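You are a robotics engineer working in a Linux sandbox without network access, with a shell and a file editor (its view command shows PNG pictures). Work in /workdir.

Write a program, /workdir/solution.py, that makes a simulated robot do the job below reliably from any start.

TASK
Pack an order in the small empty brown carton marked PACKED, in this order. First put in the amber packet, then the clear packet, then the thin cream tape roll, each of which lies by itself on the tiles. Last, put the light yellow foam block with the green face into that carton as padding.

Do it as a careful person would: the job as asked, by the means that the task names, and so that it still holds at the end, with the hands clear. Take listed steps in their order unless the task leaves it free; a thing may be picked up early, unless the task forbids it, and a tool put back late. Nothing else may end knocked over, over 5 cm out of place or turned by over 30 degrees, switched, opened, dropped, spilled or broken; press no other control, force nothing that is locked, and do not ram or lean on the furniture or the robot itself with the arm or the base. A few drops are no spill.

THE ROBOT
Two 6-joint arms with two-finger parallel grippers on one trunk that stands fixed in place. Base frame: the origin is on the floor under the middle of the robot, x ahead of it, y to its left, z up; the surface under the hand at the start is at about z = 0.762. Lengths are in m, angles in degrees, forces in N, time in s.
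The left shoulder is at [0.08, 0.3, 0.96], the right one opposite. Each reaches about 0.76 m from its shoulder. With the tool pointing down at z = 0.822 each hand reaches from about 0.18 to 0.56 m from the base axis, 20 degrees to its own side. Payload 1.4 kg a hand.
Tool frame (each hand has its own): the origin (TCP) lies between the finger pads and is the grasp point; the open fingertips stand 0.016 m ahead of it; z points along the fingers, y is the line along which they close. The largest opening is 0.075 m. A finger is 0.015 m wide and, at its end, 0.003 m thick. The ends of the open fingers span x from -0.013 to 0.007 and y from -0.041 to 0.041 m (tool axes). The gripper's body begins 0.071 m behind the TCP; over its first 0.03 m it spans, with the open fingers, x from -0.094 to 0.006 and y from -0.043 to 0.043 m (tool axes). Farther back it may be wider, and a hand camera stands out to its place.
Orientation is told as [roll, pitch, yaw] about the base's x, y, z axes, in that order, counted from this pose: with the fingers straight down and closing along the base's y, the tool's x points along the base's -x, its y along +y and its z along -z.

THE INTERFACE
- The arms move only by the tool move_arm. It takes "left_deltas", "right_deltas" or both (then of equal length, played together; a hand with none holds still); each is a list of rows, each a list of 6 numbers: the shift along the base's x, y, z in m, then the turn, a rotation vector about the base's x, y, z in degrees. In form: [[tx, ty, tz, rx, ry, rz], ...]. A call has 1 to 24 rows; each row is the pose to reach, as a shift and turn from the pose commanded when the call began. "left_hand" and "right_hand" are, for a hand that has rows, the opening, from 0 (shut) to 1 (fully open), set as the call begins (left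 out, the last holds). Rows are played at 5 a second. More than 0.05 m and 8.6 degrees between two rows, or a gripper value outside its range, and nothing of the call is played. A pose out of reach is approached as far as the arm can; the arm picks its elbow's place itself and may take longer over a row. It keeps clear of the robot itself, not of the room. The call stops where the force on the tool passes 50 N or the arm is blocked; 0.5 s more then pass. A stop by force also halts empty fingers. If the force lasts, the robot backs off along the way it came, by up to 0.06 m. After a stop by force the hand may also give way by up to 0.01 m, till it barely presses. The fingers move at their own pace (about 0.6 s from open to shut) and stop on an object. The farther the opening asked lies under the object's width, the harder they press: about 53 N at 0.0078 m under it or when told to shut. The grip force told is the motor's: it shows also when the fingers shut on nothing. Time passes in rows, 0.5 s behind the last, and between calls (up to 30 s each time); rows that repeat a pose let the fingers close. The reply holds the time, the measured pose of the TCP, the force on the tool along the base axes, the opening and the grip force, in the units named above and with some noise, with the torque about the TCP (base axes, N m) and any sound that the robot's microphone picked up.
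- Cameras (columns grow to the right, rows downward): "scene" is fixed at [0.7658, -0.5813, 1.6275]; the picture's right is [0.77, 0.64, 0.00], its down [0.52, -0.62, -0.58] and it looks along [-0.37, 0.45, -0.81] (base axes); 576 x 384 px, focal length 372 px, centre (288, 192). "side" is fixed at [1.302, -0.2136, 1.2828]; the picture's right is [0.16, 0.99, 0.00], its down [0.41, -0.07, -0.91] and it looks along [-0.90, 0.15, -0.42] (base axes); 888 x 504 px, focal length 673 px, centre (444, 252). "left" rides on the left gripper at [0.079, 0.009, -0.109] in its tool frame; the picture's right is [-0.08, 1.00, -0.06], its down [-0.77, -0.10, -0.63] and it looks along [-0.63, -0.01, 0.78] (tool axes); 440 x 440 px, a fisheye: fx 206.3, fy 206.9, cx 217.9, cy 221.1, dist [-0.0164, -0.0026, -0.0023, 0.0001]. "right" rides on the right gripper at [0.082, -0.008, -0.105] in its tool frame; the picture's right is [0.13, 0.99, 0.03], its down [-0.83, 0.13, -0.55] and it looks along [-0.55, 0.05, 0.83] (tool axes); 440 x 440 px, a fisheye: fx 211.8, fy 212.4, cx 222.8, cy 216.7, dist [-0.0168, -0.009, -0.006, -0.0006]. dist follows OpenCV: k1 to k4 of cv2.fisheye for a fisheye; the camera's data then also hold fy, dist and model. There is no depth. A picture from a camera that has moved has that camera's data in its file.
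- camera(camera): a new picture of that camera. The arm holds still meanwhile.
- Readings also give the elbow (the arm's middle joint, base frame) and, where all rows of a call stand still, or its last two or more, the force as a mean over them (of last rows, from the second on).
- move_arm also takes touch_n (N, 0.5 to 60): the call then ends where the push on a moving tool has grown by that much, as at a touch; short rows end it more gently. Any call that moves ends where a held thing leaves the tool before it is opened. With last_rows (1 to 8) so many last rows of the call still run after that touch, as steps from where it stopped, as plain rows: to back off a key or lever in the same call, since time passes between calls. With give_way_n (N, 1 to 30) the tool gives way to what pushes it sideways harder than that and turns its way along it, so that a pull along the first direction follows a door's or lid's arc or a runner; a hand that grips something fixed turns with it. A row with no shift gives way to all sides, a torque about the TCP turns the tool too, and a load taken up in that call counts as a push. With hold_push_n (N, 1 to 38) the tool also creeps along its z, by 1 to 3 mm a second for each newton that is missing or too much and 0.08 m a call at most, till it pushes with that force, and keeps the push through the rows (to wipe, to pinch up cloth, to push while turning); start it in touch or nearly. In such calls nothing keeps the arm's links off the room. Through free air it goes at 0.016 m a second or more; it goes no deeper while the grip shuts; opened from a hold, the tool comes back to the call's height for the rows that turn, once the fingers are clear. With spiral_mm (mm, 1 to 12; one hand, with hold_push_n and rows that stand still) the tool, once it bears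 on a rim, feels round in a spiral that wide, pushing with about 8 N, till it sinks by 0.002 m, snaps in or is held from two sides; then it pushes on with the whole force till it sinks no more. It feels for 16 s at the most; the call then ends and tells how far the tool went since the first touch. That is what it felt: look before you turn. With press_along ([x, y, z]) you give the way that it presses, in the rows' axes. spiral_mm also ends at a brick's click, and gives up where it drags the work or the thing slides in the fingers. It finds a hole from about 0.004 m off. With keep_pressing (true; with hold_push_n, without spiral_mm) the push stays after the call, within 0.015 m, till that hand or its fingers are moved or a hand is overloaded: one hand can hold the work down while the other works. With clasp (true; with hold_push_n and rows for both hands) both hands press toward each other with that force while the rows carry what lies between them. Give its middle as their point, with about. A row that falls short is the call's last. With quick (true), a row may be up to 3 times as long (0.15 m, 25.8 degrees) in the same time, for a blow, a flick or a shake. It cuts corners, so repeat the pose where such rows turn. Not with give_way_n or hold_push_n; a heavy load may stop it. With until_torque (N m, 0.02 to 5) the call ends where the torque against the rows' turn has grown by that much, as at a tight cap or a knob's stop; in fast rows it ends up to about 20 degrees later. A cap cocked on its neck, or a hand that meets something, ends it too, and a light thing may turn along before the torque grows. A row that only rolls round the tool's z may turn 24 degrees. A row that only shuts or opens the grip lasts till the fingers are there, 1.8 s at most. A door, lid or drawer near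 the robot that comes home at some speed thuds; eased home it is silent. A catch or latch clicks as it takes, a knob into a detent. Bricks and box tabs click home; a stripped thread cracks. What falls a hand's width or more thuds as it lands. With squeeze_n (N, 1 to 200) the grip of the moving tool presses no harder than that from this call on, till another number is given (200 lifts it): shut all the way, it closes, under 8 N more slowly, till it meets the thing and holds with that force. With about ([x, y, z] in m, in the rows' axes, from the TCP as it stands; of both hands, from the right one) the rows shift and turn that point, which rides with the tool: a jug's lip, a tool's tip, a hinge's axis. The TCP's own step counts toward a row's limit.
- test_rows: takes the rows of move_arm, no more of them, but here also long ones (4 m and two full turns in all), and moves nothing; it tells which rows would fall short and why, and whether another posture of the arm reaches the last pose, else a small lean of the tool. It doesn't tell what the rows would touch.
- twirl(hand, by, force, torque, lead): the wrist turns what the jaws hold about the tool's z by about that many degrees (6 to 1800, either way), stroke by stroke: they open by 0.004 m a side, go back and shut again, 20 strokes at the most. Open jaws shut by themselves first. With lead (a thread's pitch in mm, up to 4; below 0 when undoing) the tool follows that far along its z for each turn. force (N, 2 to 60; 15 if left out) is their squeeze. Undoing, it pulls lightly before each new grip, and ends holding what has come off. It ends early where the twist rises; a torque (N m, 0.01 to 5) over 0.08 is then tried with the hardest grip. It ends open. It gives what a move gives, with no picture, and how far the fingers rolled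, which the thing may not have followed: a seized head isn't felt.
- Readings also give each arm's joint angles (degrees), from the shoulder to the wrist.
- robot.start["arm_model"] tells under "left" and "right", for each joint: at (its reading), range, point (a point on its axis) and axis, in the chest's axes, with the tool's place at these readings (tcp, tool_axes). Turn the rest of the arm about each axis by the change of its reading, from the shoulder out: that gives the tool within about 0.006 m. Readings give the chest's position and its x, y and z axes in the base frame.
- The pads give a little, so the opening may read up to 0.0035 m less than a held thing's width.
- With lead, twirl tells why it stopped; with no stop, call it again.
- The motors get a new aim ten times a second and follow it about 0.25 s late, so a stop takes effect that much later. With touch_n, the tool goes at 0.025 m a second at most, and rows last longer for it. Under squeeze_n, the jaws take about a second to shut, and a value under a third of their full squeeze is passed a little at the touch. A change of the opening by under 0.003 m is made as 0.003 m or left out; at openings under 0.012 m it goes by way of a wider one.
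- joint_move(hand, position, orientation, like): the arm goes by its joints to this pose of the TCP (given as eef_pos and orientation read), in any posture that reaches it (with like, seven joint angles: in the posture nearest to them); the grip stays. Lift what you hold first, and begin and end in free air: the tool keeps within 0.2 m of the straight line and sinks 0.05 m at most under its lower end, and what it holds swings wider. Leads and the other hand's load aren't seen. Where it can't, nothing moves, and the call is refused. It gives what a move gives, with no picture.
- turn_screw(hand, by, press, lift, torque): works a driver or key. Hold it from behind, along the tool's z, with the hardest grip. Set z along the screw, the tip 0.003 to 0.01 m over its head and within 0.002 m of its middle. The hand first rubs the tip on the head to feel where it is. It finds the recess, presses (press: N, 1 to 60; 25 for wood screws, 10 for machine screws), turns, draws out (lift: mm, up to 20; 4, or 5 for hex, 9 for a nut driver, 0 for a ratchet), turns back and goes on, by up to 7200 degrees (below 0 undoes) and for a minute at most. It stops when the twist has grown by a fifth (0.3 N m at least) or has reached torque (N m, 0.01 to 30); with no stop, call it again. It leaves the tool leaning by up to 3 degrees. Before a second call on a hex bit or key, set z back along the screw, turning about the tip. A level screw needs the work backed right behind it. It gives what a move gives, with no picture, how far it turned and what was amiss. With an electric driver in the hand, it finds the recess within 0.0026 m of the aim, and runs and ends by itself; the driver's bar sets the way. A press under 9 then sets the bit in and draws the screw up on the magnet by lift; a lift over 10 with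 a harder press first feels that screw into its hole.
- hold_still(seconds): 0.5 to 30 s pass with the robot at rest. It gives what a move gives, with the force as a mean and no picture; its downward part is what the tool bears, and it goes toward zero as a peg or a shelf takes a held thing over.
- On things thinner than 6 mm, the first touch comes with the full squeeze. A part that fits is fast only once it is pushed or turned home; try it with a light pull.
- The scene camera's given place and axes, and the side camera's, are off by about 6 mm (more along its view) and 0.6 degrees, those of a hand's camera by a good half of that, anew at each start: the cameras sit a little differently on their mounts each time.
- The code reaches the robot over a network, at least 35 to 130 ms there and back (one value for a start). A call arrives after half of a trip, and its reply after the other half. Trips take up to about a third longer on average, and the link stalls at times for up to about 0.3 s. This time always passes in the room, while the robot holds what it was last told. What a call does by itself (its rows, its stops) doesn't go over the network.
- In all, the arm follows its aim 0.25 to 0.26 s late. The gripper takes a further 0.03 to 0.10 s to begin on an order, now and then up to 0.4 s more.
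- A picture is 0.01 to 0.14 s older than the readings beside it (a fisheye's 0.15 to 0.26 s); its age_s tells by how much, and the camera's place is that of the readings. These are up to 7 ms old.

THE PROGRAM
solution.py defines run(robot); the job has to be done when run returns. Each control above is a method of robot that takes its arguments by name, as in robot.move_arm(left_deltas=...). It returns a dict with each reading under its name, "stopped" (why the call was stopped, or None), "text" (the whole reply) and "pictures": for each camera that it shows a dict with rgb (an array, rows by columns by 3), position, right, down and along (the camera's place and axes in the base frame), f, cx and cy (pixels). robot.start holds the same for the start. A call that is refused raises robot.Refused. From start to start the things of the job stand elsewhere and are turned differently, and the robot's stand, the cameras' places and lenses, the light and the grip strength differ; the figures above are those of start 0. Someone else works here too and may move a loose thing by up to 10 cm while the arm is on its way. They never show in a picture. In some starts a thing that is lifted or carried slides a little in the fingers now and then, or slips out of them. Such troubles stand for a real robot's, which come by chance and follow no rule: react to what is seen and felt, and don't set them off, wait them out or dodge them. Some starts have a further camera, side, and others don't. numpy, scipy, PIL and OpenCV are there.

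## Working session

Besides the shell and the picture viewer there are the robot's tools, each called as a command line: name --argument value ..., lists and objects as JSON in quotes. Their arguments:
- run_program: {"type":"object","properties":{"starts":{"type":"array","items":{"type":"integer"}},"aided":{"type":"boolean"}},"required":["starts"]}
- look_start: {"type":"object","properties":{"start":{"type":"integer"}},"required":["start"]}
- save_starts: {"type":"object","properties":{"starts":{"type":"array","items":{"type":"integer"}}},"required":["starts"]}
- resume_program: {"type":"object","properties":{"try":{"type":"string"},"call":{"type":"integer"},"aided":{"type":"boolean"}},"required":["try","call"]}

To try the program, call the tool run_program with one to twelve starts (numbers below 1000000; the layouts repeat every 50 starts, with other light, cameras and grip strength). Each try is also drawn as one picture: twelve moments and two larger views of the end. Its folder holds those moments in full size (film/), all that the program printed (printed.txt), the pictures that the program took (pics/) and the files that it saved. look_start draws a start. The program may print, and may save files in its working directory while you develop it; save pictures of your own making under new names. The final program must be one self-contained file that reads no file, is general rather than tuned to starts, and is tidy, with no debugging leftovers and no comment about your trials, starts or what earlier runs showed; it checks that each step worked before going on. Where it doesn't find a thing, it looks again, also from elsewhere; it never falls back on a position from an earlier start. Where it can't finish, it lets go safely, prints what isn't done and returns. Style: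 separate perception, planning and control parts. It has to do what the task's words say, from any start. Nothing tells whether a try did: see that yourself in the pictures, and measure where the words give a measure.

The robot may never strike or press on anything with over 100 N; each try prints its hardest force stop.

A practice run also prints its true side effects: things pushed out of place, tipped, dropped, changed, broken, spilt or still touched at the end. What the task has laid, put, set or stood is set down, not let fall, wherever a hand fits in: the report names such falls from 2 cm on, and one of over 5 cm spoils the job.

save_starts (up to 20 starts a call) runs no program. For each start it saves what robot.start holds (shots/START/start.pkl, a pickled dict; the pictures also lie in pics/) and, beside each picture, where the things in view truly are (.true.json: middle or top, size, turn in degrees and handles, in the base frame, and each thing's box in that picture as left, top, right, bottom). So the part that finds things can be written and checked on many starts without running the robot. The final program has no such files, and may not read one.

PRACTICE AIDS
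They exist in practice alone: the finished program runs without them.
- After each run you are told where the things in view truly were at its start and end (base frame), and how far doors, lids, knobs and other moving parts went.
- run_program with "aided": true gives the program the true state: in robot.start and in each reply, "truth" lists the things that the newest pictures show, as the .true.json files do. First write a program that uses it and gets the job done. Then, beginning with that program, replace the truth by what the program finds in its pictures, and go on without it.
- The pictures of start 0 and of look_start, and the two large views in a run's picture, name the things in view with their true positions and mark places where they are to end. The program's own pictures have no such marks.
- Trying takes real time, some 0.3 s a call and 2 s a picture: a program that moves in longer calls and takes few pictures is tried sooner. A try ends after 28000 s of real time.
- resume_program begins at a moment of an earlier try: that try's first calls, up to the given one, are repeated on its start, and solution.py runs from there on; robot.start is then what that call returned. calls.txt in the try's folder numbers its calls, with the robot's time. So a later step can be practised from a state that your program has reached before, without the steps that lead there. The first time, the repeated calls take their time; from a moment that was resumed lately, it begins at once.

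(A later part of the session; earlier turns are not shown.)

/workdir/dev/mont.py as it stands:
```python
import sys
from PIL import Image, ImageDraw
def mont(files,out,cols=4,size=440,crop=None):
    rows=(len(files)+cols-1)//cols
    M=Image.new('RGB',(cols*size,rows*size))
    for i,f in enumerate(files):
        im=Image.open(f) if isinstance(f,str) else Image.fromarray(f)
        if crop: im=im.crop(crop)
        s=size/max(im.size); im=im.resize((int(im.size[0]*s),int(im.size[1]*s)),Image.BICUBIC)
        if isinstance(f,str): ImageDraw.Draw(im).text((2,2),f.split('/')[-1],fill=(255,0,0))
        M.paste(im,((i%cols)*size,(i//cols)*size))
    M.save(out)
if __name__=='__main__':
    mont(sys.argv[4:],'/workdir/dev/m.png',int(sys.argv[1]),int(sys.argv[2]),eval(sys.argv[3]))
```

```bash
cd /workdir && cat src/d_carton.py src/e_things.py
```

```text
# ---- Blocks, found by their outline in a map of their colour ----

def ramp(value, low, high):
    return np.clip((value - low) / (high - low), 0, 1)


def brownness(view):
    red, green, blue = np.moveaxis(blurred(view.colour, 0.8) - view.white, -1, 0)
    return ramp(red - blue, 0.12, 0.45) * ramp(red - green, 0.02, 0.10)


def block_edges(count):
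    """Points on the edges of a unit block that stands on the origin, and the two faces' normals at each."""
    points, faces = [], []
    for axis, first, second in itertools.product(range(3), (-1, 1), (-1, 1)):
        along, one, other = np.roll(np.eye(3), -axis, axis=0)
        for share in (np.arange(count) + 0.5) / count - 0.5:
            points.append(0.95 * share * along + (first * one + second * other + UP) / 2)
            faces.append([first * one, second * other])
    return np.array(points), np.array(faces)


def outline_points(view, block, count):
    """Points on the block's outline as this view has it, and the way out of the outline at each."""
    points, faces = block_edges(count)
    points, faces = block.pose.to_base(points * block.size), faces @ block.pose.axes.T
    sight = view.pose.place - points
    facing = np.einsum("nfk,nk->nf", faces, sight) > 0
    outward = np.cross(np.cross(faces[:, 0], faces[:, 1]), unit(sight))
    outward *= np.sign(np.sum(outward * faces.sum(1), -1, keepdims=True))
    on_outline = (facing[:, 0] != facing[:, 1]) & (np.linalg.norm(outward, axis=-1) > 0.5)
    return points[on_outline], unit(outward[on_outline])


def outline_contrast(view, shade, block, shifts, margin):
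    """For each shift of the block, how much of its outline has the shade inside and not outside."""
    points, outward = outline_points(view, block, 4)
    inner, outer = (view.pixels(points + way * margin * outward + shifts[:, None]) for way in (-1, 1))
    seen = sample(view.usable, inner) * sample(view.usable, outer)
    return np.sum(seen * (sample(shade, inner) - sample(shade, outer)), -1) / np.maximum(seen.sum(-1), 0.7 * len(points))


def search_block(shaded_views, block, places, margin):
    """The block at that one of the places, and at that yaw, where its outline shows best."""
    best = replace(block, score=-1.0)
    cells = np.floor(places[:, :2] / 0.12)
    for cell, yaw in itertools.product(np.unique(cells, axis=0), np.arange(0.0, 180, 7.5)):
        near = places[(cells == cell).all(-1)]
        trial = replace(block, place=near.mean(0), yaw=yaw)
        scores = np.mean([outline_contrast(view, shade, trial, near - trial.place, margin)
                          for view, shade in shaded_views], 0)
        if scores.max() > best.score:
            best = replace(trial, place=near[scores.argmax()], score=scores.max())
    return best


def match_edges(view, shade, points, outward, reach):
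    """Which outline points have the shade fall off near them, and the normals of those planes of sight."""
    pixels = view.pixels(points)
    across = (view.pixels(points + 0.001 * outward) - pixels) / 0.001
    scale = np.linalg.norm(across, axis=-1, keepdims=True) + 1e-6
    shifts = np.linspace(-1, 1, 41) * (reach + 2 / scale)
    line = pixels[:, None] + shifts[..., None] * across[:, None]
    inner, outer = (line + step * (across / scale)[:, None] for step in (-1.5, 1.5))
    clear = (sample(view.usable, inner) > 0.9) & (sample(view.usable, outer) > 0.9)
    fall = (sample(shade, inner) - sample(shade, outer)) * clear
    peak = np.take_along_axis(shifts, fall.argmax(-1)[:, None], -1)
    weights = np.maximum(fall - 0.5 * fall.max(-1, keepdims=True), 0) * (np.abs(shifts - peak) * scale < 3)
    found = (fall.max(-1) > 0.35) & (clear.mean(-1) > 0.75)
    shift = np.sum(weights * shifts, -1, keepdims=True)[found] / weights[found].sum(-1, keepdims=True)
    sight = unit(points[found] + (shift - 0.7 / scale[found]) * outward[found] - view.pose.place)
    return found, unit(outward[found] - sight * np.sum(sight * outward[found], -1, keepdims=True))


def fit_block(shaded_views, block, reach, height_spread, size_spread=0.0):
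    """The block moved, turned and resized till its outline lies on the shade's edges."""
    spread = np.array([reach, reach, height_spread, 10.0, size_spread, size_spread, size_spread])

    def changed(change):
        change = change * spread
        return replace(block, place=block.place + change[:3], yaw=block.yaw + change[3],
                       size=tuple(block.size * (1 + change[4:])))

    def misses(change, matches, tolerance):
        trial = changed(change)
        gaps = np.concatenate([np.sum((trial.pose.to_base(points * trial.size) - eye) * normals, -1)
                               for eye, points, normals in matches])
        return np.concatenate([gaps / np.sqrt(1 + (gaps / tolerance) ** 2) / 0.003, change])

    change = np.zeros(len(spread))
    for step in np.geomspace(reach, 0.004, 4):
        trial, matches = changed(change), []
        for view, shade in shaded_views:
            points, outward = outline_points(view, trial, 10)
            found, normals = match_edges(view, shade, points, outward, step)
            matches.append((view.pose.place, trial.pose.to_local(points[found]) / trial.size, normals))
        change = optimize.least_squares(misses, change, args=(matches, step), max_nfev=10).x
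    block = changed(change)
    margin = 0.04 * min(block.size[:2]) + 0.002
    score = np.mean([outline_contrast(view, shade, block, np.zeros((1, 3)), margin) for view, shade in shaded_views])
    return replace(block, score=score)


def find_carton(views, table):
    """The carton, sought over the whole of the table within reach."""
    shaded_views = [(view, brownness(view)) for view in views]
    places = box_corners(np.arange(0.25, 0.85, 0.015), np.arange(-0.55, 0.55, 0.015), [table])
    middles = places + UP * CARTON_SIZE[2] / 2
    brown = np.mean([sample(blurred(shade, 4), view.pixels(middles)) for view, shade in shaded_views], 0)
    carton = Thing(CARTON, places[0], 0.0, CARTON_SIZE)
    carton = search_block(shaded_views, carton, places[brown >= 0.45 * brown.max()], 0.018)
    return fit_block(shaded_views, carton, 0.025, 0.002)


# ---- The things on the table, found in a view from above ----

LEAST_SCORE = {AMBER: 0.35, CLEAR: 0.35, ROLL: 0.3, FOAM: 0.6}


class TopView:
    """A view's colours on a level square, less the colour of the bare ground around each spot."""

    CELL = 0.002

    def __init__(self, view, middle, half_side, hiding):
        steps = np.arange(-half_side, half_side, self.CELL)
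        self.points = middle + np.stack([*np.meshgrid(steps, steps), np.zeros((len(steps),) * 2)], -1)
        pixels = view.pixels(self.points)
        hidden = view.silhouette([thing.hull(0.004) for thing in hiding])
        sight = view.pose.place - self.points
        sharp = sight[..., 2] / np.sum(sight ** 2, -1) * view.focal.mean() > 1 / 0.0055
        self.seen = (sample(view.usable & ~hidden, pixels) > 0.9) & sharp
        colour = sample(view.colour, pixels) - view.white
        self.pale = self.seen & (colour.mean(-1) > -0.75) & (np.ptp(colour, axis=-1) < 0.22)
        self.colour = (colour - self._ground(colour)) * self.seen[..., None]
        red, green, blue = np.moveaxis(self.colour, -1, 0)
        self.yellow, self.green, self.grey = green - blue, green - red, self.colour.mean(-1)

    def _ground(self, colour):
        weights = self.pale.astype(np.float32)
        for sigma, tolerance in ((0.06, 0.06), (0.04, 0.04), (0.025, 0.04)):
            ground = wide_blur(colour * weights[..., None], sigma / self.CELL)
            ground /= wide_blur(weights, sigma / self.CELL)[..., None] + 1e-4
            tint = np.ptp(blurred((colour - ground) * self.seen[..., None], 2), axis=-1)
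            weights = self.pale * np.exp(-(tint / tolerance) ** 2)
        return ground

    def round_mean(self, image, inner, outer):
        """The mean over what is seen of a ring with these radii around each spot."""
        steps = np.arange(-round(outer / self.CELL), round(outer / self.CELL) + 1) * self.CELL
        radius = np.hypot(*np.meshgrid(steps, steps))
        kernel = ((radius >= inner) & (radius <= outer)).astype(np.float32)
        total, seen = (cv2.filter2D(np.float32(part), -1, kernel / kernel.sum(), borderType=cv2.BORDER_CONSTANT)
                       for part in (image * self.seen, self.seen))
        return total / np.maximum(seen, 0.5)

    def peaks(self, score, least):
        """The cells where the score has a peak above this value, best first."""
        cells = np.argwhere((score > least) & (score == ndimage.maximum_filter(score, 25)))
        return [tuple(cell) for cell in cells[np.argsort(-score[tuple(cells.T)])][:12]]

    def patch(self, mask, cell, radius):
        """The largest solid piece of the mask within this radius of the cell."""
        near = level_distance(self.points, self.points[cell]) < radius
        solid = ndimage.binary_fill_holes(shrunk(grown(mask & self.seen & near, 1), 1))
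        labels, count = ndimage.label(grown(shrunk(solid, 3), 3))
        return labels == 1 + np.argmax(np.bincount(labels.ravel(), minlength=count + 2)[1:])

    def rectangle(self, patch):
        """Yaw, length and width of the least rectangle round a patch."""
        _, sides, angle = cv2.minAreaRect(cv2.findNonZero(patch.astype(np.uint8)))
        return angle + 90.0 * (sides[1] > sides[0]), max(sides) * self.CELL, min(sides) * self.CELL

    def wholeness(self, patch):
        """How much of a patch's border is in sight."""
        return self.seen[grown(patch, 3) & ~patch].mean()

    def at(self, image, points):
        return sample(image, (points - self.points[0, 0])[..., :2] / self.CELL)


def wide_blur(image, sigma):
    small = cv2.resize(np.float32(image), None, fx=0.25, fy=0.25, interpolation=cv2.INTER_AREA)
    return cv2.resize(blurred(small, sigma / 4), image.shape[1::-1])


def within(value, low, high, slack):
    """One from low to high, falling to zero over the slack on either side."""
    return ramp(min(value - low, high - value), -slack, 0)


def packet_likeness(top, patch, name):
    """How well a patch's size, tint, mottle and bare surroundings go with this packet."""
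    core, border = shrunk(patch & top.seen, 2), grown(patch, 9) & ~grown(patch, 3) & top.seen
    if min(core.sum(), border.sum()) < 150:
        return 0.0
    _, length, width = top.rectangle(patch)
    tint = np.percentile(top.yellow[patch], 75)
    mottle = np.abs(blurred(top.grey, 0.8) - blurred(top.grey, 3))[core].mean()
    bare = (top.pale & (top.yellow < tint / 3))[border].mean()
    packet_likeness.dbg = dict(L=length, W=width, y=tint, h=np.median(top.green[patch]) / tint, mot=mottle, d=top.grey[patch].mean(), bare=bare, A=patch.sum() * .04)
    return np.prod([within(length, 0.075, 0.115, 0.025), within(width, 0.036, 0.078, 0.016),
                    within(tint, 0.20, 0.45, 0.05) if name == AMBER else within(tint, 0.07, 0.155, 0.035),
                    within(np.median(top.green[patch]) / max(tint, 0.01), -0.5, 0.05, 0.25),
                    within(mottle, 0.04, 0.14, 0.025), within(top.grey[patch].mean(), -0.75, -0.2, 0.25),
                    ramp(bare, 0.35, 0.7)])


def find_packets(view, middle, half_side, hiding):
    """Packets are tinted, mottled patches of their size; the amber one is tinted far more."""
    top = TopView(view, middle + 0.008 * UP, half_side, hiding)
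    found = []
    for name, low, high in ((AMBER, 0.11, 0.22), (CLEAR, 0.015, 0.06)):
        tinted = ramp(blurred(top.yellow, 1.2), low, high)
        score = top.round_mean(tinted, 0, 0.034) - top.round_mean(tinted, 0.052, 0.07)
        for cell in top.peaks(score, 0.25):
            patch = top.patch(tinted > 0.4, cell, 0.062)
            likeness = packet_likeness(top, patch, name)
            if likeness > 0.1:
                place = np.append(top.points[patch].mean(0)[:2], middle[2])
                found.append(Thing(name, place, top.rectangle(patch)[0], SIZE[name], likeness * top.wholeness(patch)))
                found[-1].__dict__['dbg'] = packet_likeness.dbg
                top.seen &= ~grown(patch, 4)
    return found


def find_rolls(view, middle, half_side, hiding):
    """The roll is a cream ring of its size with paler ground inside and outside."""
    radius, height = (SIZE[ROLL][0] - ROLL_WALL) / 2, SIZE[ROLL][2]
    top = TopView(view, middle + height / 2 * UP, half_side, hiding)
    cream = ramp(top.yellow, 0.03, 0.15)
    beside = np.maximum(top.round_mean(cream, 0, radius - 0.014), top.round_mean(cream, radius + 0.014, radius + 0.022))
    ways, radii = heading(np.arange(0.0, 360, 10)), radius + np.arange(-0.018, 0.0181, 0.002)
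    found = []
    for cell in top.peaks(top.round_mean(cream, radius - 0.004, radius + 0.004) - beside, 0.3):
        place = top.points[cell]
        spokes = place + ways[:, None] * radii[:, None]
        profile, seen = top.at(cream, spokes), top.at(top.seen, spokes).min(-1) > 0.9
        crisp = seen & (profile[:, 6:-6].max(-1) - profile[:, [0, -1]].max(-1) > 0.4)
        if crisp.sum() < max(10, 0.6 * seen.sum()):
            continue
        misses = profile[crisp] @ radii / profile[crisp].sum(-1) - radius
        shift = np.linalg.lstsq(ways[crisp, :2], misses, rcond=None)[0]
        t = Thing(ROLL, np.append(place[:2] + shift, middle[2]), 0.0, SIZE[ROLL], crisp.mean())
        t.__dict__['dbg'] = dict(sc=crisp.mean(), seen=seen.mean(), y=np.median(top.at(top.yellow, spokes).max(-1)[crisp]), r=np.mean(misses)*1000)
        found.append(t)
    return found


def foaminess(view):
    """The foam's green face and yellow body."""
    red, green, blue = np.moveaxis(blurred(view.colour, 0.8) - view.white, -1, 0)
    face = ramp(2 * green - red - blue, 0.1, 0.4)
    body = ramp(green - blue, 0.12, 0.4) * ramp((green - blue) - 1.5 * (red - green), 0.0, 0.1)
    return np.maximum(face, body)


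def find_foams(view, middle, half_side, hiding):
    """The foam is a green and yellow block of its size, lying on any of its faces."""
    length, width, height = SIZE[FOAM]
    top = TopView(view, middle + height / 2 * UP, half_side, hiding)
    view = view.without([thing.hull(0.002) for thing in hiding])
    shaded_views = [(view, foaminess(view))]
    foamy = sample(shaded_views[0][1], view.pixels(top.points))
    on_tiles = top.round_mean(top.pale, 0.075, 0.095) > 0.4 * top.round_mean(top.seen, 0.075, 0.095)
    found = []
    for cell in top.peaks((top.round_mean(foamy, 0, 0.045) - top.round_mean(foamy, 0.075, 0.095)) * on_tiles, 0.25):
        near = np.arange(-0.024, 0.025, 0.006)
        places = top.points[cell] + box_corners(near, near, [-height / 2])
        fits = []
        for size in ((length, width, height), (length, height, width), (width, height, length)):
            rough = search_block(shaded_views, Thing(FOAM, middle, 0.0, size), places, 0.007)
            fits.append(fit_block(shaded_views, rough, 0.008, 0.004))
        t = max(fits, key=lambda fit: fit.score + 0.1 * (fit.size[2] == height))
        t.__dict__['dbg'] = dict(sc=fits[0].score, s1=fits[1].score, s2=fits[2].score, z=(t.place[2]-middle[2])*1000)
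        found.append(t)
    return found


def find_things(view, middle, half_side, carton):
    """The best sighting of each thing that this view shows on the table around the middle."""
    hiding, best = [carton], {}
    for finder in (find_rolls, find_foams, find_packets):
        for thing in sorted(finder(view, middle, half_side, hiding), key=lambda thing: -thing.score):
            if thing.score > LEAST_SCORE[thing.name] and thing.name not in best:
                best[thing.name] = thing
                hiding.append(thing)
    return best
```

```bash
cd /workdir && cat src/m_plan.py src/r_control.py
```

```text
# ======================================================================================
# Planning
# ======================================================================================

# ---- Room for the hand ----

BASE_PLATE = Thing("base plate", np.array([0.04, 0.0, 0.80]), 0.0, (0.24, 0.88, 0.07))


def edge_samples(corners, spacing=0.012):
    """Points along the twelve edges of a block."""
    edges = [(i, i | bit) for i in range(8) for bit in (1, 2, 4) if not i & bit]
    points = [np.linspace(corners[i], corners[j], 2 + int(np.linalg.norm(corners[j] - corners[i]) / spacing))
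              for i, j in edges]
    return np.unique(np.concatenate(points).round(4), axis=0)


def hand_points(opening):
    """Points on the gripper, the camera with its stalk, and the wrist, in the tool frame."""
    camera = box_corners((0.070, 0.106), (-0.022, 0.022), (-0.100, -0.135))
    wrist = box_corners((-0.084, -0.004), (-0.040, 0.040), (-0.205, -0.275))
    stalk = np.linspace([-0.01, 0, -0.12], [0.07, 0, -0.115], 8)
    return np.concatenate([edge_samples(block) for block in gripper_blocks(opening) + [camera, wrist]] + [stalk])


def carried(points, places, axes):
    """Points of the tool frame in the base frame, for each of several tool poses."""
    return places[:, None] + points @ axes.transpose(0, 2, 1)


def room(points, things):
    """For each set of points, its least distance from the things."""
    return np.min([thing.distance(points).min(-1) for thing in things] + [np.ones(len(points))], 0)


def shortfall(value, wanted):
    """Zero where the value is as large as wanted, growing to one where it is zero."""
    return (np.maximum(wanted - value, 0) / wanted) ** 2


@dataclass(frozen=True, eq=False)
class Load:
    """A held thing in the tool frame, and the opening that lets it go."""
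    name: str
    pose: Pose
    size: tuple
    release: float

    def points(self):
        if self.name == ROLL:
            rim = heading(np.arange(0.0, 360, 15)) * self.size[0] / 2
            return self.pose.to_base(np.concatenate([rim, rim + UP * self.size[2]]))
        return self.pose.to_base(edge_samples(Thing(self.name, np.zeros(3), 0.0, self.size).hull()))

    def middle(self):
        return self.pose.to_base(UP * self.size[2] / 2)

    def put_down(self, tool, z):
        """The thing as it would lie at height z, let go at this tool pose."""
        place = np.append(tool.to_base(self.middle())[:2], z)
        return Thing(self.name, place, bearing(tool.axes @ self.pose.axes[:, 0]), self.size)


def load_of(thing, grip):
    """How the thing sits in the hand once the fingers have shut on it at this pose."""
    place, axes = grip.to_local(thing.place), grip.axes.T @ thing.pose.axes
    place[1] = np.sign(place[1]) * (thing.size[0] - ROLL_WALL) / 2 if thing.name == ROLL else 0.0
    release = {ROLL: 0.030, FOAM: MAX_OPENING}.get(thing.name, 0.045)
    return Load(thing.name, Pose(place, axes), thing.size, release)


# ---- Paths, each as the TCP's places and the tool's axes ----

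def straight_path(start, goal, step=0.03):
    change = turn_vector(goal.axes @ start.axes.T)
    count = 1 + int(max(np.linalg.norm(goal.place - start.place) / step, np.linalg.norm(change) / 6))
    share = np.linspace(0, 1, count + 1)[1:, None]
    return start.place + share * (goal.place - start.place), turn(share * change) @ start.axes


def raised(arm, pose, z):
    """The pose lifted to height z, leaning outward or drawn in as far as the arm then needs."""
    if pose.place[2] >= z:
        return pose
    azimuth = arm.azimuth(pose.place)
    lean, draw = np.array(list(itertools.product(np.arange(0.0, 46, 3), np.arange(0, 0.1, 0.01)))).T
    places = np.append(pose.place[:2], z) - draw[:, None] * heading(azimuth)
    axes = turn(lean[:, None] * heading(azimuth - 90)) @ pose.axes
    best = np.argmin(lean + 1000 * draw + 30 * np.maximum(1 - arm.spare(places, axes), 0))
    return Pose(places[best], axes[best])


def swing_path(arm, start, goal):
    """The path on which all joints turn evenly."""
    first, last = (arm.angles(pose.place, pose.axes) for pose in (start, goal))
    for count in itertools.count(1):
        places, axes = arm.poses(np.linspace(first, last, count + 1))
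        turns = turn_vector(axes[1:] @ axes[:-1].transpose(0, 2, 1))
        if np.linalg.norm(np.diff(places, axis=0), axis=1).max() < 0.03 and np.linalg.norm(turns, axis=1).max() < 7.5:
            return places[1:], axes[1:]


def travel_path(arm, start, goal, points, things, table):
    """Up, across and down: the lowest such path on which the points keep clear of things and table."""
    options = []
    for height in (0.10, 0.13, 0.16, 0.19, 0.22, 0.26):
        first, last = raised(arm, start, table + height), raised(arm, goal, table + height)
        legs = [straight_path(start, first, 0.02), swing_path(arm, first, last), straight_path(last, goal, 0.02)]
        across = carried(points, *legs[1])
        gap = min(room(across, things).min(), across[..., 2].min() - table - 0.04)
        options.append((min(gap, 0.025) - 0.01 * height, tuple(np.concatenate(part) for part in zip(*legs))))
    return max(options, key=lambda option: option[0])[1]


# ---- Poses to look from ----

def rest_pose(arm):
    """High up and turned outward, out of the other hand's way."""
    azimuth = 28.0 * np.sign(arm.foot[1])
    return Pose(arm.foot + 0.28 * heading(azimuth) + 0.06 * UP, tool_axes(azimuth, 15.0, 0.0, 0.0))


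def lookout_pose(arm, target, height=0.24):
    """A pose at this height over the target, from which the hand's camera sees it past the fingers."""
    azimuth, distance = arm.azimuth(target), level_distance(target, arm.foot)
    reach = np.clip(distance - 0.06, 0.27, 0.50)
    lean = np.clip(np.degrees(np.arctan2(distance - reach + 0.11, height + 0.07)) - 12, 10, 40)
    place = np.append((arm.foot + reach * heading(azimuth))[:2], target[2] + height)
    return Pose(place, tool_axes(azimuth, lean, 0.0, 0.0))


# ---- Grips ----

HOVER = 0.06


@dataclass(frozen=True, eq=False)
class Grip:
    pose: Pose
    opening: float
    cost: float


def grip_spots(thing):
    """Where and at which yaw the fingers could take the thing, how poor each way is, and the opening."""
    if thing.name == ROLL:
        yaw, side = np.array(list(itertools.product(np.arange(0.0, 360, 10), (-1, 1)))).T
        places = thing.place + side[:, None] * heading(yaw + 90) * ((thing.size[0] - ROLL_WALL) / 2 - 0.003)
        return places, yaw, np.zeros(len(yaw)), 0.036
    skews = (0, -10, 10, -20, 20, -30, 30) if thing.name in PACKETS else (0,)
    flip, skew, along = box_corners((0.0, 180.0), skews, (0, -0.008, 0.008, -0.016, 0.016, -0.024, 0.024)).T
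    places = thing.place + along[:, None] * heading(thing.yaw)
    return places, thing.yaw + flip + skew, (skew / 20) ** 2 + (along / 0.014) ** 2, MAX_OPENING


def plan_grips(arm, thing, carton, neighbours, like=None):
    """The grips that this arm can make on the thing, best first; with like, near that pose's axes."""
    places, yaw, cost, opening = grip_spots(thing)
    spot, pitch, roll = box_corners(range(len(yaw)), np.arange(-15.0, 31, 7.5), (0, -4, 4, -8, 8, -13, 13, -20, 20)).T
    spot = spot.astype(int)
    axes = tool_axes(yaw[spot], pitch, roll, 0.0)
    points = hand_points(opening)
    over_foot = max(thing.size[2] - 0.04, 0.0) - (axes[:, 2] @ points.T).min(-1)
    middle = thing.size[2] / 2
    places = places[spot] + UP * middle + axes[:, :, 2] * ((over_foot - middle) / axes[:, 2, 2])[:, None]
    spare = np.minimum(arm.spare(places, axes), arm.spare(places + HOVER * UP, axes) + 2)
    cost = cost[spot] + (pitch / 20) ** 2 + (roll / 5) ** 2 + shortfall(spare, 12)
    if like is not None:
        cost += np.linalg.norm(turn_vector(axes @ like.axes.T), axis=-1) / 40
    best = np.argsort(np.where(spare > 0, cost, np.inf))[:min(np.sum(spare > 0), 1200)]
    places, axes, cost = places[best], axes[best], cost[best]
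    if not len(best):
        return []
    hull = carried(points, places, axes)
    to_carton, to_others = room(hull, [carton, BASE_PLATE]), room(hull[:, points[:, 2] > -0.06], neighbours)
    cost = cost + 12 * shortfall(to_carton, 0.025) + 4 * shortfall(to_others, 0.012)
    return [Grip(Pose(places[i], axes[i]), opening, cost[i]) for i in np.argsort(cost) if to_carton[i] > 0.005]


# ---- Set-downs ----

@dataclass(frozen=True, eq=False)
class SetDown:
    """The hand comes from entry to pose, where the thing meets what it is to lie on at height rest."""
    entry: Pose
    pose: Pose
    rest: float
    cost: float


def ground_height(points, floor, things):
    """Height of what lies under the points."""
    return np.max([np.where(thing.beside(points) < 0.003, thing.top, floor) for thing in things]
                  + [np.full(points.shape[:-1], floor)], 0)


def plan_entry(arm, pose, points, carton, z):
    """The pose, with all points above height z, from which the hand best comes straight to this pose."""
    sideways = heading(arm.azimuth(pose.place) - 90)
    best = None, -1.0
    for lean, slant in itertools.product((0.0, 8.0, 16.0), (0.0, 0.5, 1.0)):
        axes = turn(lean * sideways) @ pose.axes
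        rise = max(z - pose.place[2] - (points @ axes[2]).min(), 0.04)
        entry = Pose(pose.place + rise * ((1 - slant) * UP + slant * axes[:, 2] / axes[2, 2]), axes)
        path = straight_path(pose, entry, 0.015)
        gap = min(room(carried(points, *path), [carton]).min(), 0.03)
        if arm.spare(*path).min() > -2 and gap > best[1] + 0.002:
            best = entry, gap
    return best


def plan_set_down(arm, load, spots, spot_costs, carton, things, clear_height):
    """The best way for this arm to set its load down on one of the spots, or None."""
    leans = box_corners(np.arange(0.0, 50, 6), (0, -12, 12, -24, 24), np.arange(-112.0, 113, 14))
    spot, which = (index.ravel() for index in np.indices((len(spots), len(leans))))
    axes = tool_axes(arm.azimuth(spots)[spot], *leans[which].T)
    gripper, held = hand_points(load.release), load.points()
    firm = held if load.name not in PACKETS else load.middle() + (held - load.middle()) * (0.5, 0.3, 1)
    bearers = np.concatenate([gripper[gripper[:, 2] > -0.052][::2], gripper[gripper[:, 2] > 0.015], firm])
    places = spots[spot] - axes @ load.middle()
    places[:, 2] = spots[spot, 2] - (axes[:, 2] @ bearers.T).min(-1)
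    tilt = np.degrees(np.arccos(np.clip(axes[:, 2] @ load.pose.axes[:, 2], -1, 1)))
    spare = arm.spare(places, axes)
    cost = spot_costs[spot] + (tilt / (35 if load.name in PACKETS else 20)) ** 2 + shortfall(spare, 8) / 2
    keep = np.flatnonzero(spare > 0)
    keep = keep[room(carried(gripper[::12], places[keep], axes[keep]), [carton]) > 0.006]
    keep = keep[np.argsort(cost[keep])]

    options = []
    for batch in np.array_split(keep, 1 + len(keep) // 500):
        if not len(batch) or (len(options) >= 30 and options[29][0] < cost[batch[0]]):
            break
        place, turned, floor = places[batch], axes[batch], spots[0, 2]
        under = carried(bearers, place, turned)
        ground = ground_height(under, floor, things)
        place[:, 2] += (ground - under[..., 2]).max(-1)
        rest = ground[:, -len(firm):].mean(-1)
        drop = place[:, 2] + turned[:, 2] @ load.middle() - load.size[2] / 2 - rest
        gap = np.minimum(room(carried(gripper, place, turned), [carton]),
                         room(carried(held, place, turned), [carton]) + 0.004)
        total = cost[batch] + 12 * shortfall(gap, 0.028) + (drop / 0.015) ** 2 + (ground.max(-1) - floor) / 0.02
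        options += [(total[i], Pose(place[i], turned[i]), rest[i], gap[i]) for i in np.flatnonzero(gap > 0.006)]
        options = sorted(options, key=lambda option: option[0])[:60]

    plans = []
    for total, pose, rest, gap in options:
        if plans and total > min(plan.cost for plan in plans):
            break
        entry, entry_gap = plan_entry(arm, pose, np.concatenate([gripper, firm]), carton, clear_height)
        if entry_gap > 0.005:
            plans.append(SetDown(entry, pose, rest, total + 12 * max(shortfall(entry_gap, 0.028) - shortfall(gap, 0.028), 0)))
    return min(plans, key=lambda plan: plan.cost, default=None)


def plan_packing(arm, load, carton, packed):
    """The best way for this arm to set its load down in the carton, or None."""
    along, across = (np.linspace(0.045 - side / 2, side / 2 - 0.045, count) for side, count in zip(carton.size, (13, 9)))
    spots = carton.pose.to_base(box_corners(along, across, (CARTON_WALL,)))
    return plan_set_down(arm, load, spots, np.zeros(len(spots)), carton, packed, carton.top + 0.025)


def plan_hand_over(arm, other_arm, load, carton, things, ground):
    """The best way to set the load down, somewhere among the ground points, for the other arm to take."""
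    low, high = ground.min(0), ground.max(0)
    spots = box_corners(np.arange(low[0], high[0], 0.02), np.arange(low[1], high[1], 0.02), [carton.place[2]])
    outline = cv2.convexHull(np.float32(1000 * ground[:, :2]))
    spots = spots[[cv2.pointPolygonTest(outline, tuple(1000 * spot[:2]), True) > 15 for spot in spots]]
    reach = np.maximum(level_distance(spots, arm.foot), level_distance(spots, other_arm.foot))
    costs = (30 * shortfall(room(spots[:, None], things), 0.075) + 20 * shortfall(carton.outside(spots), 0.13)
             + (np.maximum(reach - 0.50, 0) / 0.06) ** 2)
    best = np.argsort(costs)[:25]
    if not len(best):
        return None
    return plan_set_down(arm, load, spots[best], costs[best], carton, things, spots[0, 2] + HOVER)


# ---- Which arm takes a thing, and how ----

HAND_OVER_COST = 7.0


def plan_transfer(arm, thing, carton, neighbours, packed):
    """The cost of the best grip and set-down in the carton, that grip, and whether the arm can do both."""
    grips = plan_grips(arm, thing, carton, neighbours)
    best = (grips[0].cost + HAND_OVER_COST, grips[0], False) if grips else (np.inf, None, False)
    tried = []
    for grip in grips:
        if grip.cost > best[0] or len(tried) == 6:
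            break
        load = load_of(thing, grip.pose)
        seat = (round(load.pose.axes[0, 2] * 8), np.sign(load.pose.place[1]))
        if seat not in tried:
            tried.append(seat)
            set_down = plan_packing(arm, load, carton, packed)
            if set_down and grip.cost + set_down.cost < best[0]:
                best = grip.cost + set_down.cost, grip, True
    return best


# ======================================================================================
# Control
# ======================================================================================

SQUEEZE = {AMBER: 10.0, CLEAR: 10.0, ROLL: 14.0, FOAM: 8.0}
LEAST_WIDTH = {AMBER: 0.0015, CLEAR: 0.0015, ROLL: 0.003, FOAM: 0.008}


class Setback(Exception):
    """A step didn't come out as planned."""


class Rig:
    """The robot and its newest readings."""

    def __init__(self, robot):
        self.robot, self.readings = robot, robot.start

    def move(self, **arguments):
        """Play a move and tell why it was stopped, if it was."""
        try:
            self.readings = self.robot.move_arm(**arguments)
        except self.robot.Refused as refusal:
            raise Setback(f"a move was refused: {refusal}") from refusal
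        return self.readings["stopped"]

    def picture(self, camera):
        return self.robot.camera(camera=camera)["pictures"][camera]


def rows_through(start, places, axes):
    """Rows of one call through as many of these poses as it has room for, and how many those are."""
    rows, count = [np.zeros(6)], 0
    for row in np.hstack([places - start.place, turn_vector(axes @ start.axes.T)]):
        step = row - rows[-1]
        parts = 1 + int(max(np.linalg.norm(step[:3]) / 0.045, np.linalg.norm(step[3:]) / 8.4))
        if count and len(rows) + parts > 22:
            break
        rows += list(np.linspace(rows[-1], row, parts + 1)[1:])
        count += 1
    return rows[1:], count


class Arm:
    """One arm with its gripper and camera. All poses are true ones, as far as the calibration knows."""

    def __init__(self, rig, hand, grid_heading):
        self.rig, self.hand = rig, hand
        self.load = None
        self.calibration = Calibration(hand, self.reading, grid_heading)
        self.calibration.learn(View(rig.readings["pictures"][hand], self.reading, self.opening))

    @property
    def reading(self):
        readings = self.rig.readings
        axes = Rotation.from_euler("xyz", readings[f"{self.hand}_orientation"], degrees=True).as_matrix()
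        return Pose(np.array(readings[f"{self.hand}_eef_pos"], float), axes @ TOOL_DOWN)

    @property
    def pose(self):
        return self.calibration.true_pose(self.reading)

    @property
    def linkage(self):
        return self.calibration.linkage

    @property
    def opening(self):
        return self.rig.readings[f"{self.hand}_grip_width"]

    def points(self):
        """Points on the hand and its load, in the tool frame."""
        points = hand_points(self.opening)
        return np.concatenate([points, self.load.points()]) if self.load else points

    def blocks(self):
        """Convex blocks that cover the whole arm."""
        pose, cube = self.pose, box_corners(*[(-0.035, 0.035)] * 3)
        spine = self.linkage.spine(pose)
        links = [np.concatenate([one + cube, other + cube]) for one, other in zip(spine[:-2], spine[1:])]
        return links + [pose.to_base(block) for block in gripper_blocks(self.opening)]

    def look(self, learn=False):
        view = View(self.rig.picture(self.hand), self.reading, self.opening)
        if learn:
            self.calibration.learn(view)
        view.correct(self.pose, self.calibration.mount_shift)
        return view

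    def _play(self, rows, opening=None, **options):
        if opening is not None:
            options[f"{self.hand}_hand"] = min(opening / MAX_OPENING, 1.0)
        stopped = self.rig.move(**{f"{self.hand}_deltas": np.array(rows).tolist()}, **options)
        if self.load and self.opening < LEAST_WIDTH[self.load.name]:
            name, self.load = self.load.name, None
            raise Setback(f"the {name} slipped out of the fingers")
        return stopped

    def follow(self, places, axes, **options):
        """Go along a path; where a stop leaves the arm free and its load held, go on from there."""
        places, axes = self.calibration.readings(places, axes)
        stops = 0
        while len(places):
            rows, count = rows_through(self.reading, places, axes)
            stopped = self._play(rows + rows[-1:], **options)
            if stopped:
                stops += 1
                if stops > 3 or "left the tool" not in stopped:
                    raise Setback(f"the {self.hand} arm was stopped: {stopped}")
                count = min(np.linalg.norm(places[:count] - self.reading.place, axis=-1).argmin() + 1, count - 1)
            places, axes = places[count:], axes[count:]

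    def go(self, goal, step=0.02, **options):
        self.follow(*straight_path(self.pose, goal, step), **options)

    def travel(self, goal, obstacles, table, **options):
        self.follow(*travel_path(self.linkage, self.pose, goal, self.points(), obstacles, table), **options)

    def settle(self, goal, tolerance):
        """Make up for what the soft joints have left the hand beside the goal."""
        for _ in range(3):
            if level_distance(self.pose.place, goal.place) < tolerance:
                break
            self.go(goal)

    def lower(self, goal, way, beyond):
        """Creep along the way to the goal, and that far beyond it, till something bears the hand.

        Tells how far short of the goal that was.
        """
        step, lag = 0.006, 0.0
        left = (goal.place - self.pose.place) @ way
        for _ in range(16):
            if lag > 0.005 or left < 0.001 - beyond:
                break
            stride = min(step, left + beyond)
            aside = goal.place - self.pose.place - left * way
            self._shift(stride * way + 0.5 * aside * (lag < 0.002), rows=2)
            before, left = left, (goal.place - self.pose.place) @ way
            lag = lag + stride - (before - left) if before - left < 0.6 * stride else 0.0
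            trace(f"   lower left {left * 1000:.1f} lag {lag * 1000:.1f} F {self.rig.readings[self.hand + '_ft_force']}")
        if lag:
            self._shift(-lag * way, rows=1)
        return left

    def _shift(self, shift, rows):
        self._play(np.linspace(0, np.append(shift, np.zeros(3)), rows + 1)[1:])

    def grip(self, load):
        self._play(np.zeros((1, 6)), opening=0.0, squeeze_n=SQUEEZE[load.name])
        self._play(np.zeros((2, 6)))
        if self.opening < LEAST_WIDTH[load.name]:
            raise Setback(f"the fingers missed the {load.name}")
        self.load = load

    def let_go(self, opening):
        self.load = None
        self._play(np.zeros((1, 6)), opening=opening, squeeze_n=200)
```

```bash
cd /workdir && cat src/s_job.py dev/z_debug.py dev/build.sh dev/lib.py
```

```text
# ======================================================================================
# The job
# ======================================================================================

TABLE_HEIGHT = 0.762
ATTEMPTS = 8


class Job:
    """Knows where things were last seen, and takes the steps of the packing one by one."""

    def __init__(self, robot):
        self.rig = Rig(robot)
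        pictures = {camera: picture for camera, picture in robot.start["pictures"].items() if camera not in HANDS}
        self.room_cameras = list(pictures)
        grid_heading = tile_heading([View(picture) for picture in pictures.values()])
        self.arms = [Arm(self.rig, hand, grid_heading) for hand in HANDS]
        self.table = TABLE_HEIGHT
        self.carton = find_carton([self.room_view(picture) for picture in pictures.values()], self.table)
        self.things = {}
        self.packed = []
        self.ground = []

    # ---- Looking ----

    def room_view(self, picture):
        return View(picture).without([block for arm in self.arms for block in arm.blocks()])

    def on_table(self, place):
        return np.append(place[:2], self.table)

    def survey(self):
        """With both arms out of the way, find the carton and the things with the room's cameras."""
        for arm in self.arms:
            self.park(arm)
        views = [self.room_view(self.rig.picture(camera)) for camera in self.room_cameras]
        self.move_carton(find_carton(views, self.table))
        sightings = [thing for view in views
                     for thing in find_things(view, self.on_table([0.5, 0.0]), 0.48, self.carton).values()]
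        self.things.update({thing.name: thing for thing in sorted(sightings, key=lambda thing: thing.score)})
        trace("survey", self.carton, *self.things.values())

    def move_carton(self, carton):
        """Take in a new sighting of the carton; what lies in it goes along."""
        old = self.carton
        self.carton = replace(carton, yaw=old.yaw + wrap(carton.yaw - old.yaw, 180))
        self.packed = [replace(thing, place=self.carton.pose.to_base(old.pose.to_local(thing.place)),
                               yaw=thing.yaw + self.carton.yaw - old.yaw) for thing in self.packed]

    def sight_carton(self, view, size_spread=0.0):
        """Fit the carton to a hand's view, so that it is known as that arm measures. True if it shows well."""
        carton = fit_block([(view, brownness(view))], self.carton, 0.03, 0.008, size_spread)
        trace("  carton fit", carton)
        if carton.score > 0.6:
            self.move_carton(carton)
        return carton.score > 0.6

    def look_at_carton(self, arm, size_spread=0.0):
        for _ in range(3):
            self.travel(arm, lookout_pose(arm.linkage, self.on_table(self.carton.place)))
            view = arm.look(learn=True)
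            if self.sight_carton(view, size_spread):
                return view
            views = [self.room_view(self.rig.picture(camera)) for camera in self.room_cameras]
            self.move_carton(find_carton(views + [view], self.table))
        raise Setback("the carton isn't to be seen")

    def look_at(self, arm, place):
        """The things around this place, as seen from well above it."""
        self.travel(arm, lookout_pose(arm.linkage, self.on_table(place), 0.20), opening=MAX_OPENING)
        view = arm.look(learn=True)
        self.sight_carton(view)
        found = find_things(view, self.on_table(place), 0.22, self.carton)
        trace("look_at", *found.values())
        self.things.update({name: thing for name, thing in found.items() if thing.score > 0.7})
        return found

    def locate(self, name):
        """The thing as it lies on the table now: sought where it last was, then everywhere."""
        def places():
            if name in self.things:
                yield self.things[name].place
            self.things.pop(name, None)
            self.survey()
            if name in self.things:
                yield self.things[name].place
            yield from box_corners((0.38, 0.6), (0.3, 0.1, -0.1, -0.3), [self.table])[[0, 4, 5, 1, 2, 6, 7, 3]]

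        for place in places():
            arm = min(self.arms, key=lambda arm: level_distance(place, arm.linkage.foot))
            found = self.look_at(arm, place)
            if name in found:
                self.things[name] = found[name]
                return arm
        raise Setback(f"the {name} isn't to be seen")

    # ---- Moving ----

    def others(self, name):
        return [thing for thing in self.things.values() if thing.name != name]

    def park(self, arm):
        rest = rest_pose(arm.linkage)
        if np.linalg.norm(arm.pose.place - rest.place) > 0.05:
            arm.travel(rest, [self.carton, BASE_PLATE], self.table)

    def travel(self, arm, goal, **options):
        """Take the arm to the goal, with the other one out of its way."""
        for other in self.arms:
            if other is not arm:
                self.park(other)
        arm.travel(goal, [self.carton, BASE_PLATE], self.table, **options)

    # ---- The steps ----

    def choose_arm(self, name):
        plans = [(*plan_transfer(arm.linkage, self.things[name], self.carton, self.others(name), self.packed), arm)
                 for arm in self.arms]
        trace("choose", [(round(p[0], 1), p[2]) for p in plans])
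        _, grip, direct, arm = min(plans, key=lambda plan: plan[0])
        if grip is None:
            raise Setback(f"neither hand can take the {name}")
        return arm, grip, direct

    def aim(self, arm, name, grip):
        """Hover over the thing till the hand's camera shows it right under the fingers."""
        self.travel(arm, grip.pose.shifted(HOVER * UP), opening=grip.opening)
        for _ in range(5):
            thing = find_things(arm.look(), self.things[name].place, 0.16, self.carton).get(name)
            if thing is None:
                raise Setback(f"the {name} is no longer under the hand")
            self.things[name] = thing
            grips = plan_grips(arm.linkage, thing, self.carton, self.others(name), like=grip.pose)
            if not grips:
                raise Setback(f"the {name} is out of the {arm.hand} hand's reach")
            grip = grips[0]
            miss = level_distance(grip.pose.place, arm.pose.place)
            skew = np.linalg.norm(turn_vector(grip.pose.axes @ arm.pose.axes.T))
            trace("aim", thing, f"miss {miss * 1000:.1f} skew {skew:.1f} cost {grip.cost:.1f}")
            if miss < 0.012 and skew < 12:
                return grip
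            hover = grip.pose.shifted(HOVER * UP)
            if miss > 0.04 or skew > 30:
                self.travel(arm, hover)
            else:
                arm.go(hover)
        raise Setback(f"the hand didn't come to rest over the {name}")

    def pick(self, arm, name, grip):
        grip = self.aim(arm, name, grip)
        thing = self.things[name]
        above = grip.pose.shifted((min(thing.size[2], 0.04) + 0.012) * UP)
        arm.go(above, 0.01)
        arm.settle(above, 0.002)
        snap(arm, "above")
        short = arm.lower(grip.pose, -UP, 0.025 if thing.size[2] < 0.04 else 0.0)
        trace(f"touch short {short * 1000:.1f} aside {(arm.pose.place - grip.pose.place) @ grip.pose.axes * 1000}")
        snap(arm, "down")
        if short > 0.022:
            raise Setback(f"the fingers met something over the {name}")
        arm.grip(load_of(thing, grip.pose))
        trace(f"gripped {arm.opening}")
        arm.go(grip.pose.shifted(0.04 * UP), 0.01)
        snap(arm, "lifted")

    def set_down(self, arm, plan):
        load, way = arm.load, unit(plan.pose.place - plan.entry.place)
        trace(f"set_down cost {plan.cost:.1f} lean {np.degrees(np.arccos(-plan.pose.axes[2, 2])):.0f} gap {room(plan.pose.to_base(hand_points(load.release))[None], [self.carton])[0] * 1000:.0f}")
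        arm.go(plan.entry)
        arm.settle(plan.entry, 0.005)
        places, axes = straight_path(plan.entry, plan.pose, 0.012)
        arm.follow(places[:-1], axes[:-1])
        short = arm.lower(plan.pose, way, 0.008)
        trace(f"placed short {short * 1000:.1f}")
        snap(arm, "placed")
        thing = load.put_down(arm.pose, plan.rest)
        arm.let_go(load.release)
        arm.go(plan.entry, 0.012)
        snap(arm, "left")
        return thing

    def put_in_carton(self, arm):
        def plan():
            set_down = plan_packing(arm.linkage, arm.load, self.carton, self.packed)
            if set_down is None:
                raise Setback(f"the {arm.hand} hand doesn't reach into the carton")
            return set_down

        self.travel(arm, plan().entry)
        if not self.sight_carton(arm.look()):
            self.look_at_carton(arm)
        set_down = plan()
        if np.linalg.norm(set_down.entry.place - arm.pose.place) > 0.01:
            self.travel(arm, set_down.entry)
        thing = self.set_down(arm, set_down)
        del self.things[thing.name]
        self.packed.append(thing)
        arm.let_go(MAX_OPENING)
        self.look_at_carton(arm)

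    def hand_over(self, arm):
        other = next(other for other in self.arms if other is not arm)
        plan = plan_hand_over(arm.linkage, other.linkage, arm.load, self.carton, self.others(arm.load.name),
                              np.concatenate(self.ground))
        if plan is None:
            raise Setback(f"there is no room to set the {arm.load.name} down")
        self.travel(arm, plan.entry)
        thing = self.set_down(arm, plan)
        self.things[thing.name] = thing

    def pack(self, name):
        for _ in range(ATTEMPTS):
            try:
                looker = self.locate(name)
                self.ground += [thing.hull() for thing in self.things.values()]
                arm, grip, direct = self.choose_arm(name)
                if arm is not looker:
                    self.look_at(arm, self.things[name].place)
                self.pick(arm, name, grip)
                if direct:
                    self.put_in_carton(arm)
                    return True
                self.hand_over(arm)
            except Setback as setback:
                print(f"Trying again: {setback}.")
                for arm in self.arms:
                    if arm.load:
                        return False
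                    arm.let_go(0.04)
        return False

    def run(self):
        self.survey()
        for arm in self.arms:
            arm.look(learn=True)
        self.look_at_carton(min(self.arms, key=lambda arm: level_distance(self.carton.place, arm.linkage.foot)), 0.02)
        self.table = (self.table + self.carton.place[2]) / 2
        self.ground.append(self.carton.hull())
        for name in ORDER:
            trace("=====", name)
            if not self.pack(name):
                print("Not done:", name)
                break
        for arm in self.arms:
            self.park(arm)


def run(robot):
    Job(robot).run()


# ---- development harness ----
import pickle as _pickle, builtins as _b, time as _time, traceback as _tb
np.set_printoptions(precision=1, suppress=True, linewidth=200)
_LOG, _TRUTH, _VIEWS = [], {}, []
_TN = {AMBER: 'amber tab packet', CLEAR: 'clear tab packet', ROLL: 'spare tape roll', FOAM: 'sponge', CARTON: 'dispatch carton'}
def _tyaw(t):
    if 'yaw' in t: return t['yaw']
    c = np.array(t['corners']); a = c[1]-c[0]+c[2]-c[3]; b = c[2]-c[1]+c[3]-c[0]
    return bearing(b if np.hypot(*b[:2]) > np.hypot(*a[:2]) else a)
def _fmt(a):
    if not isinstance(a, Thing): return a
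    s = '<%s %.3f %.3f %.3f y%.0f s%.2f' % (a.name[:5], *a.place, a.yaw, a.score)
    t = _TRUTH.get(_TN.get(a.name))
    if t: s += ' err %.0f %.0f y%.0f' % (*(1000*(a.place[:2]-t['centre'][:2])), 0 if a.name == ROLL else wrap(a.yaw-_tyaw(t), 180))
    return s + '>'
def trace(*a):
    t = next((o['t'] for _, _, o in _LOG[::-1] if 't' in o), 0)
    with open('out.txt', 'a') as f: _b.print('[%d %.0f]' % (len(_LOG)-1, t), *map(_fmt, a), file=f)
def print(*a):
    trace('PRINT', *a); _b.print(*a)
def snap(arm, tag):
    if _SNAP: trace('snap', tag); arm.look(); _LOG[-1][1]['tag'] = tag
class _Spy:
    def __init__(s, robot):
        s._r = robot; s.Refused = robot.Refused; s.start = s._note('start', {}, robot.start)
    def _note(s, name, k, o):
        _LOG.append((name, k, o))
        for t in o.get('truth') or []: _TRUTH[t['name']] = t
        if o.get('stopped'): trace('STOP', o['stopped'][:150])
        for l in o.get('text', '').splitlines():
            if name != 'start' and ('sound' in l or 'short' in l or 'reach' in l): trace('TEXT', l[:200])
        return {a: b for a, b in o.items() if a != 'truth'}
    def __getattr__(s, name):
        def call(**k):
            o = getattr(s._r, name)(**k)
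            k['stack'] = [f.name for f in _tb.extract_stack()[-8:-1]]
            return s._note(name, k, o)
        return call
_run = run
def run(robot):
    t0 = _time.process_time()
    try: _run(_Spy(robot))
    except BaseException: trace(_tb.format_exc()); raise
    finally:
        trace('cpu %.0f' % (_time.process_time()-t0))
        for _, _, o in _LOG:
            for p in o.get('pictures', {}).values(): p['rgb'] = np.asarray(p['rgb'], np.uint8)
        _pickle.dump(_LOG, open('log.pkl', 'wb'))
#!/bin/sh
cd /workdir
cat src/[a-y]_*.py dev/z_debug.py > solution.py
echo "_SNAP = ${1:-True}" >> solution.py
python3 -c "import ast;ast.parse(open('solution.py').read())"
import glob,sys,os,pickle,json,time
for _f in sorted(glob.glob('/workdir/src/[a-y]_*.py')):
    exec(compile(open(_f).read(),_f,'exec'))
from summ import truth
from mont import mont
np.set_printoptions(precision=1,suppress=True,linewidth=200)
def toolpose(o,h): return Pose(np.array(o[h+'_eef_pos']),Rotation.from_euler('xyz',o[h+'_orientation'],degrees=True).as_matrix()@TOOL_DOWN)
def startviews(s):
    d=pickle.load(open(f'/workdir/shots/{s}/start.pkl','rb'))
    return {c:View(p,toolpose(d,c) if c in HANDS else None) for c,p in d['pictures'].items()}
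def shots(): return sorted(int(x) for x in os.listdir('/workdir/shots'))
def tyaw(t):
    if 'yaw' in t: return t['yaw']
    c=np.array(t['corners']); a=c[1]-c[0]+c[2]-c[3]; b=c[2]-c[1]+c[3]-c[0]
    if np.hypot(*b[:2])>np.hypot(*a[:2]): a=b
    return np.degrees(np.arctan2(a[1],a[0]))
TN={AMBER:'amber tab packet',CLEAR:'clear tab packet',ROLL:'spare tape roll',FOAM:'sponge'}
def poly(im,v,P,col,k=1,closed=True):
    P=np.asarray(P); Q=np.roll(P,-1,0)
    if not closed: P,Q=P[:-1],Q[:-1]
    P=np.concatenate([np.linspace(a,b,8) for a,b in zip(P,Q)])
    cv2.polylines(im,[(np.clip((v.pixels(P)+.5)*k-.5,-3000,3000)*16).astype(np.int32)],False,col,1,cv2.LINE_AA,4)
def drawtruth(v,T,k=1,im=None,col=(255,0,0)):
    im=cv2.resize(v.rgb,None,fx=k,fy=k,interpolation=cv2.INTER_CUBIC) if im is None else im
    z0=T['dispatch carton']['foot_top_z'][0]
    for n,sz,z in [('dispatch carton',CARTON_SIZE,.1),('dispatch carton',CARTON_SIZE,0),('sponge',SIZE[FOAM],.032),(TN[AMBER],SIZE[AMBER],.005),(TN[CLEAR],SIZE[AMBER],.005),(TN[ROLL],None,.014)]:
        if n not in T: continue
        t=T[n]; P=Pose(np.r_[t['centre'][:2],z0+z],turn_about(2,tyaw(t)))
        L=heading(np.arange(0,360,15.))*.0465 if sz is None else np.array([[1,1,0],[1,-1,0],[-1,-1,0],[-1,1,0]])*sz/2
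        poly(im,v,P.to_base(L),col,k)
    return im
def truethings(T):
    c=T['dispatch carton']; z0=c['foot_top_z'][0]
    o={CARTON:Thing(CARTON,np.r_[c['centre'][:2],z0],c['yaw'],CARTON_SIZE)}
    for n in ORDER:
        if TN[n] in T: t=T[TN[n]]; o[n]=Thing(n,np.r_[t['centre'][:2],z0],tyaw(t),SIZE[n])
    return o
def logviews(r):
    L=pickle.load(open(r+'/log.pkl','rb')); T={}
    for i,(name,k,o) in enumerate(L):
        if 'left_eef_pos' in o: last=o
        for t in o.get('truth') or []: T[t['name']]=t
        for h,p in o['pictures'].items():
            yield i,h,(View(p,toolpose(last,h),last[h+'_grip_width']) if h in HANDS else View(p)),dict(T)
def runviews(r,nlearn=4):
    V=list(logviews(r)); yaw=tile_heading([v for i,h,v,T in V if i==0 and h not in HANDS])
    for hand in HANDS:
        HV=[v for i,h,v,T in V if h==hand]; C=Calibration(hand,HV[0].tool,yaw)
        for v in ([HV[0]]+[v for v in HV if v.tool.place[2]>.95])[:nlearn]: C.learn(v)
        for v in HV: v.correct(C.true_pose(v.tool),C.mount_shift)
    return V
def grid(tiles,cols,out='/workdir/dev/m.png'):
    H=max(t.shape[0] for t in tiles); W=max(t.shape[1] for t in tiles); M=np.zeros((H*-(-len(tiles)//cols),W*cols,3),np.uint8)
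    for i,t in enumerate(tiles): M[i//cols*H:i//cols*H+t.shape[0],i%cols*W:i%cols*W+t.shape[1]]=t if t.ndim==3 else t[...,None]
    cv2.imwrite(out,M[...,::-1])
def label(im,s,at=(2,12),col=(255,0,0)):
    im=np.ascontiguousarray(im); cv2.putText(im,s,tuple(int(a) for a in at),0,.42,col,1,cv2.LINE_AA); return im
```

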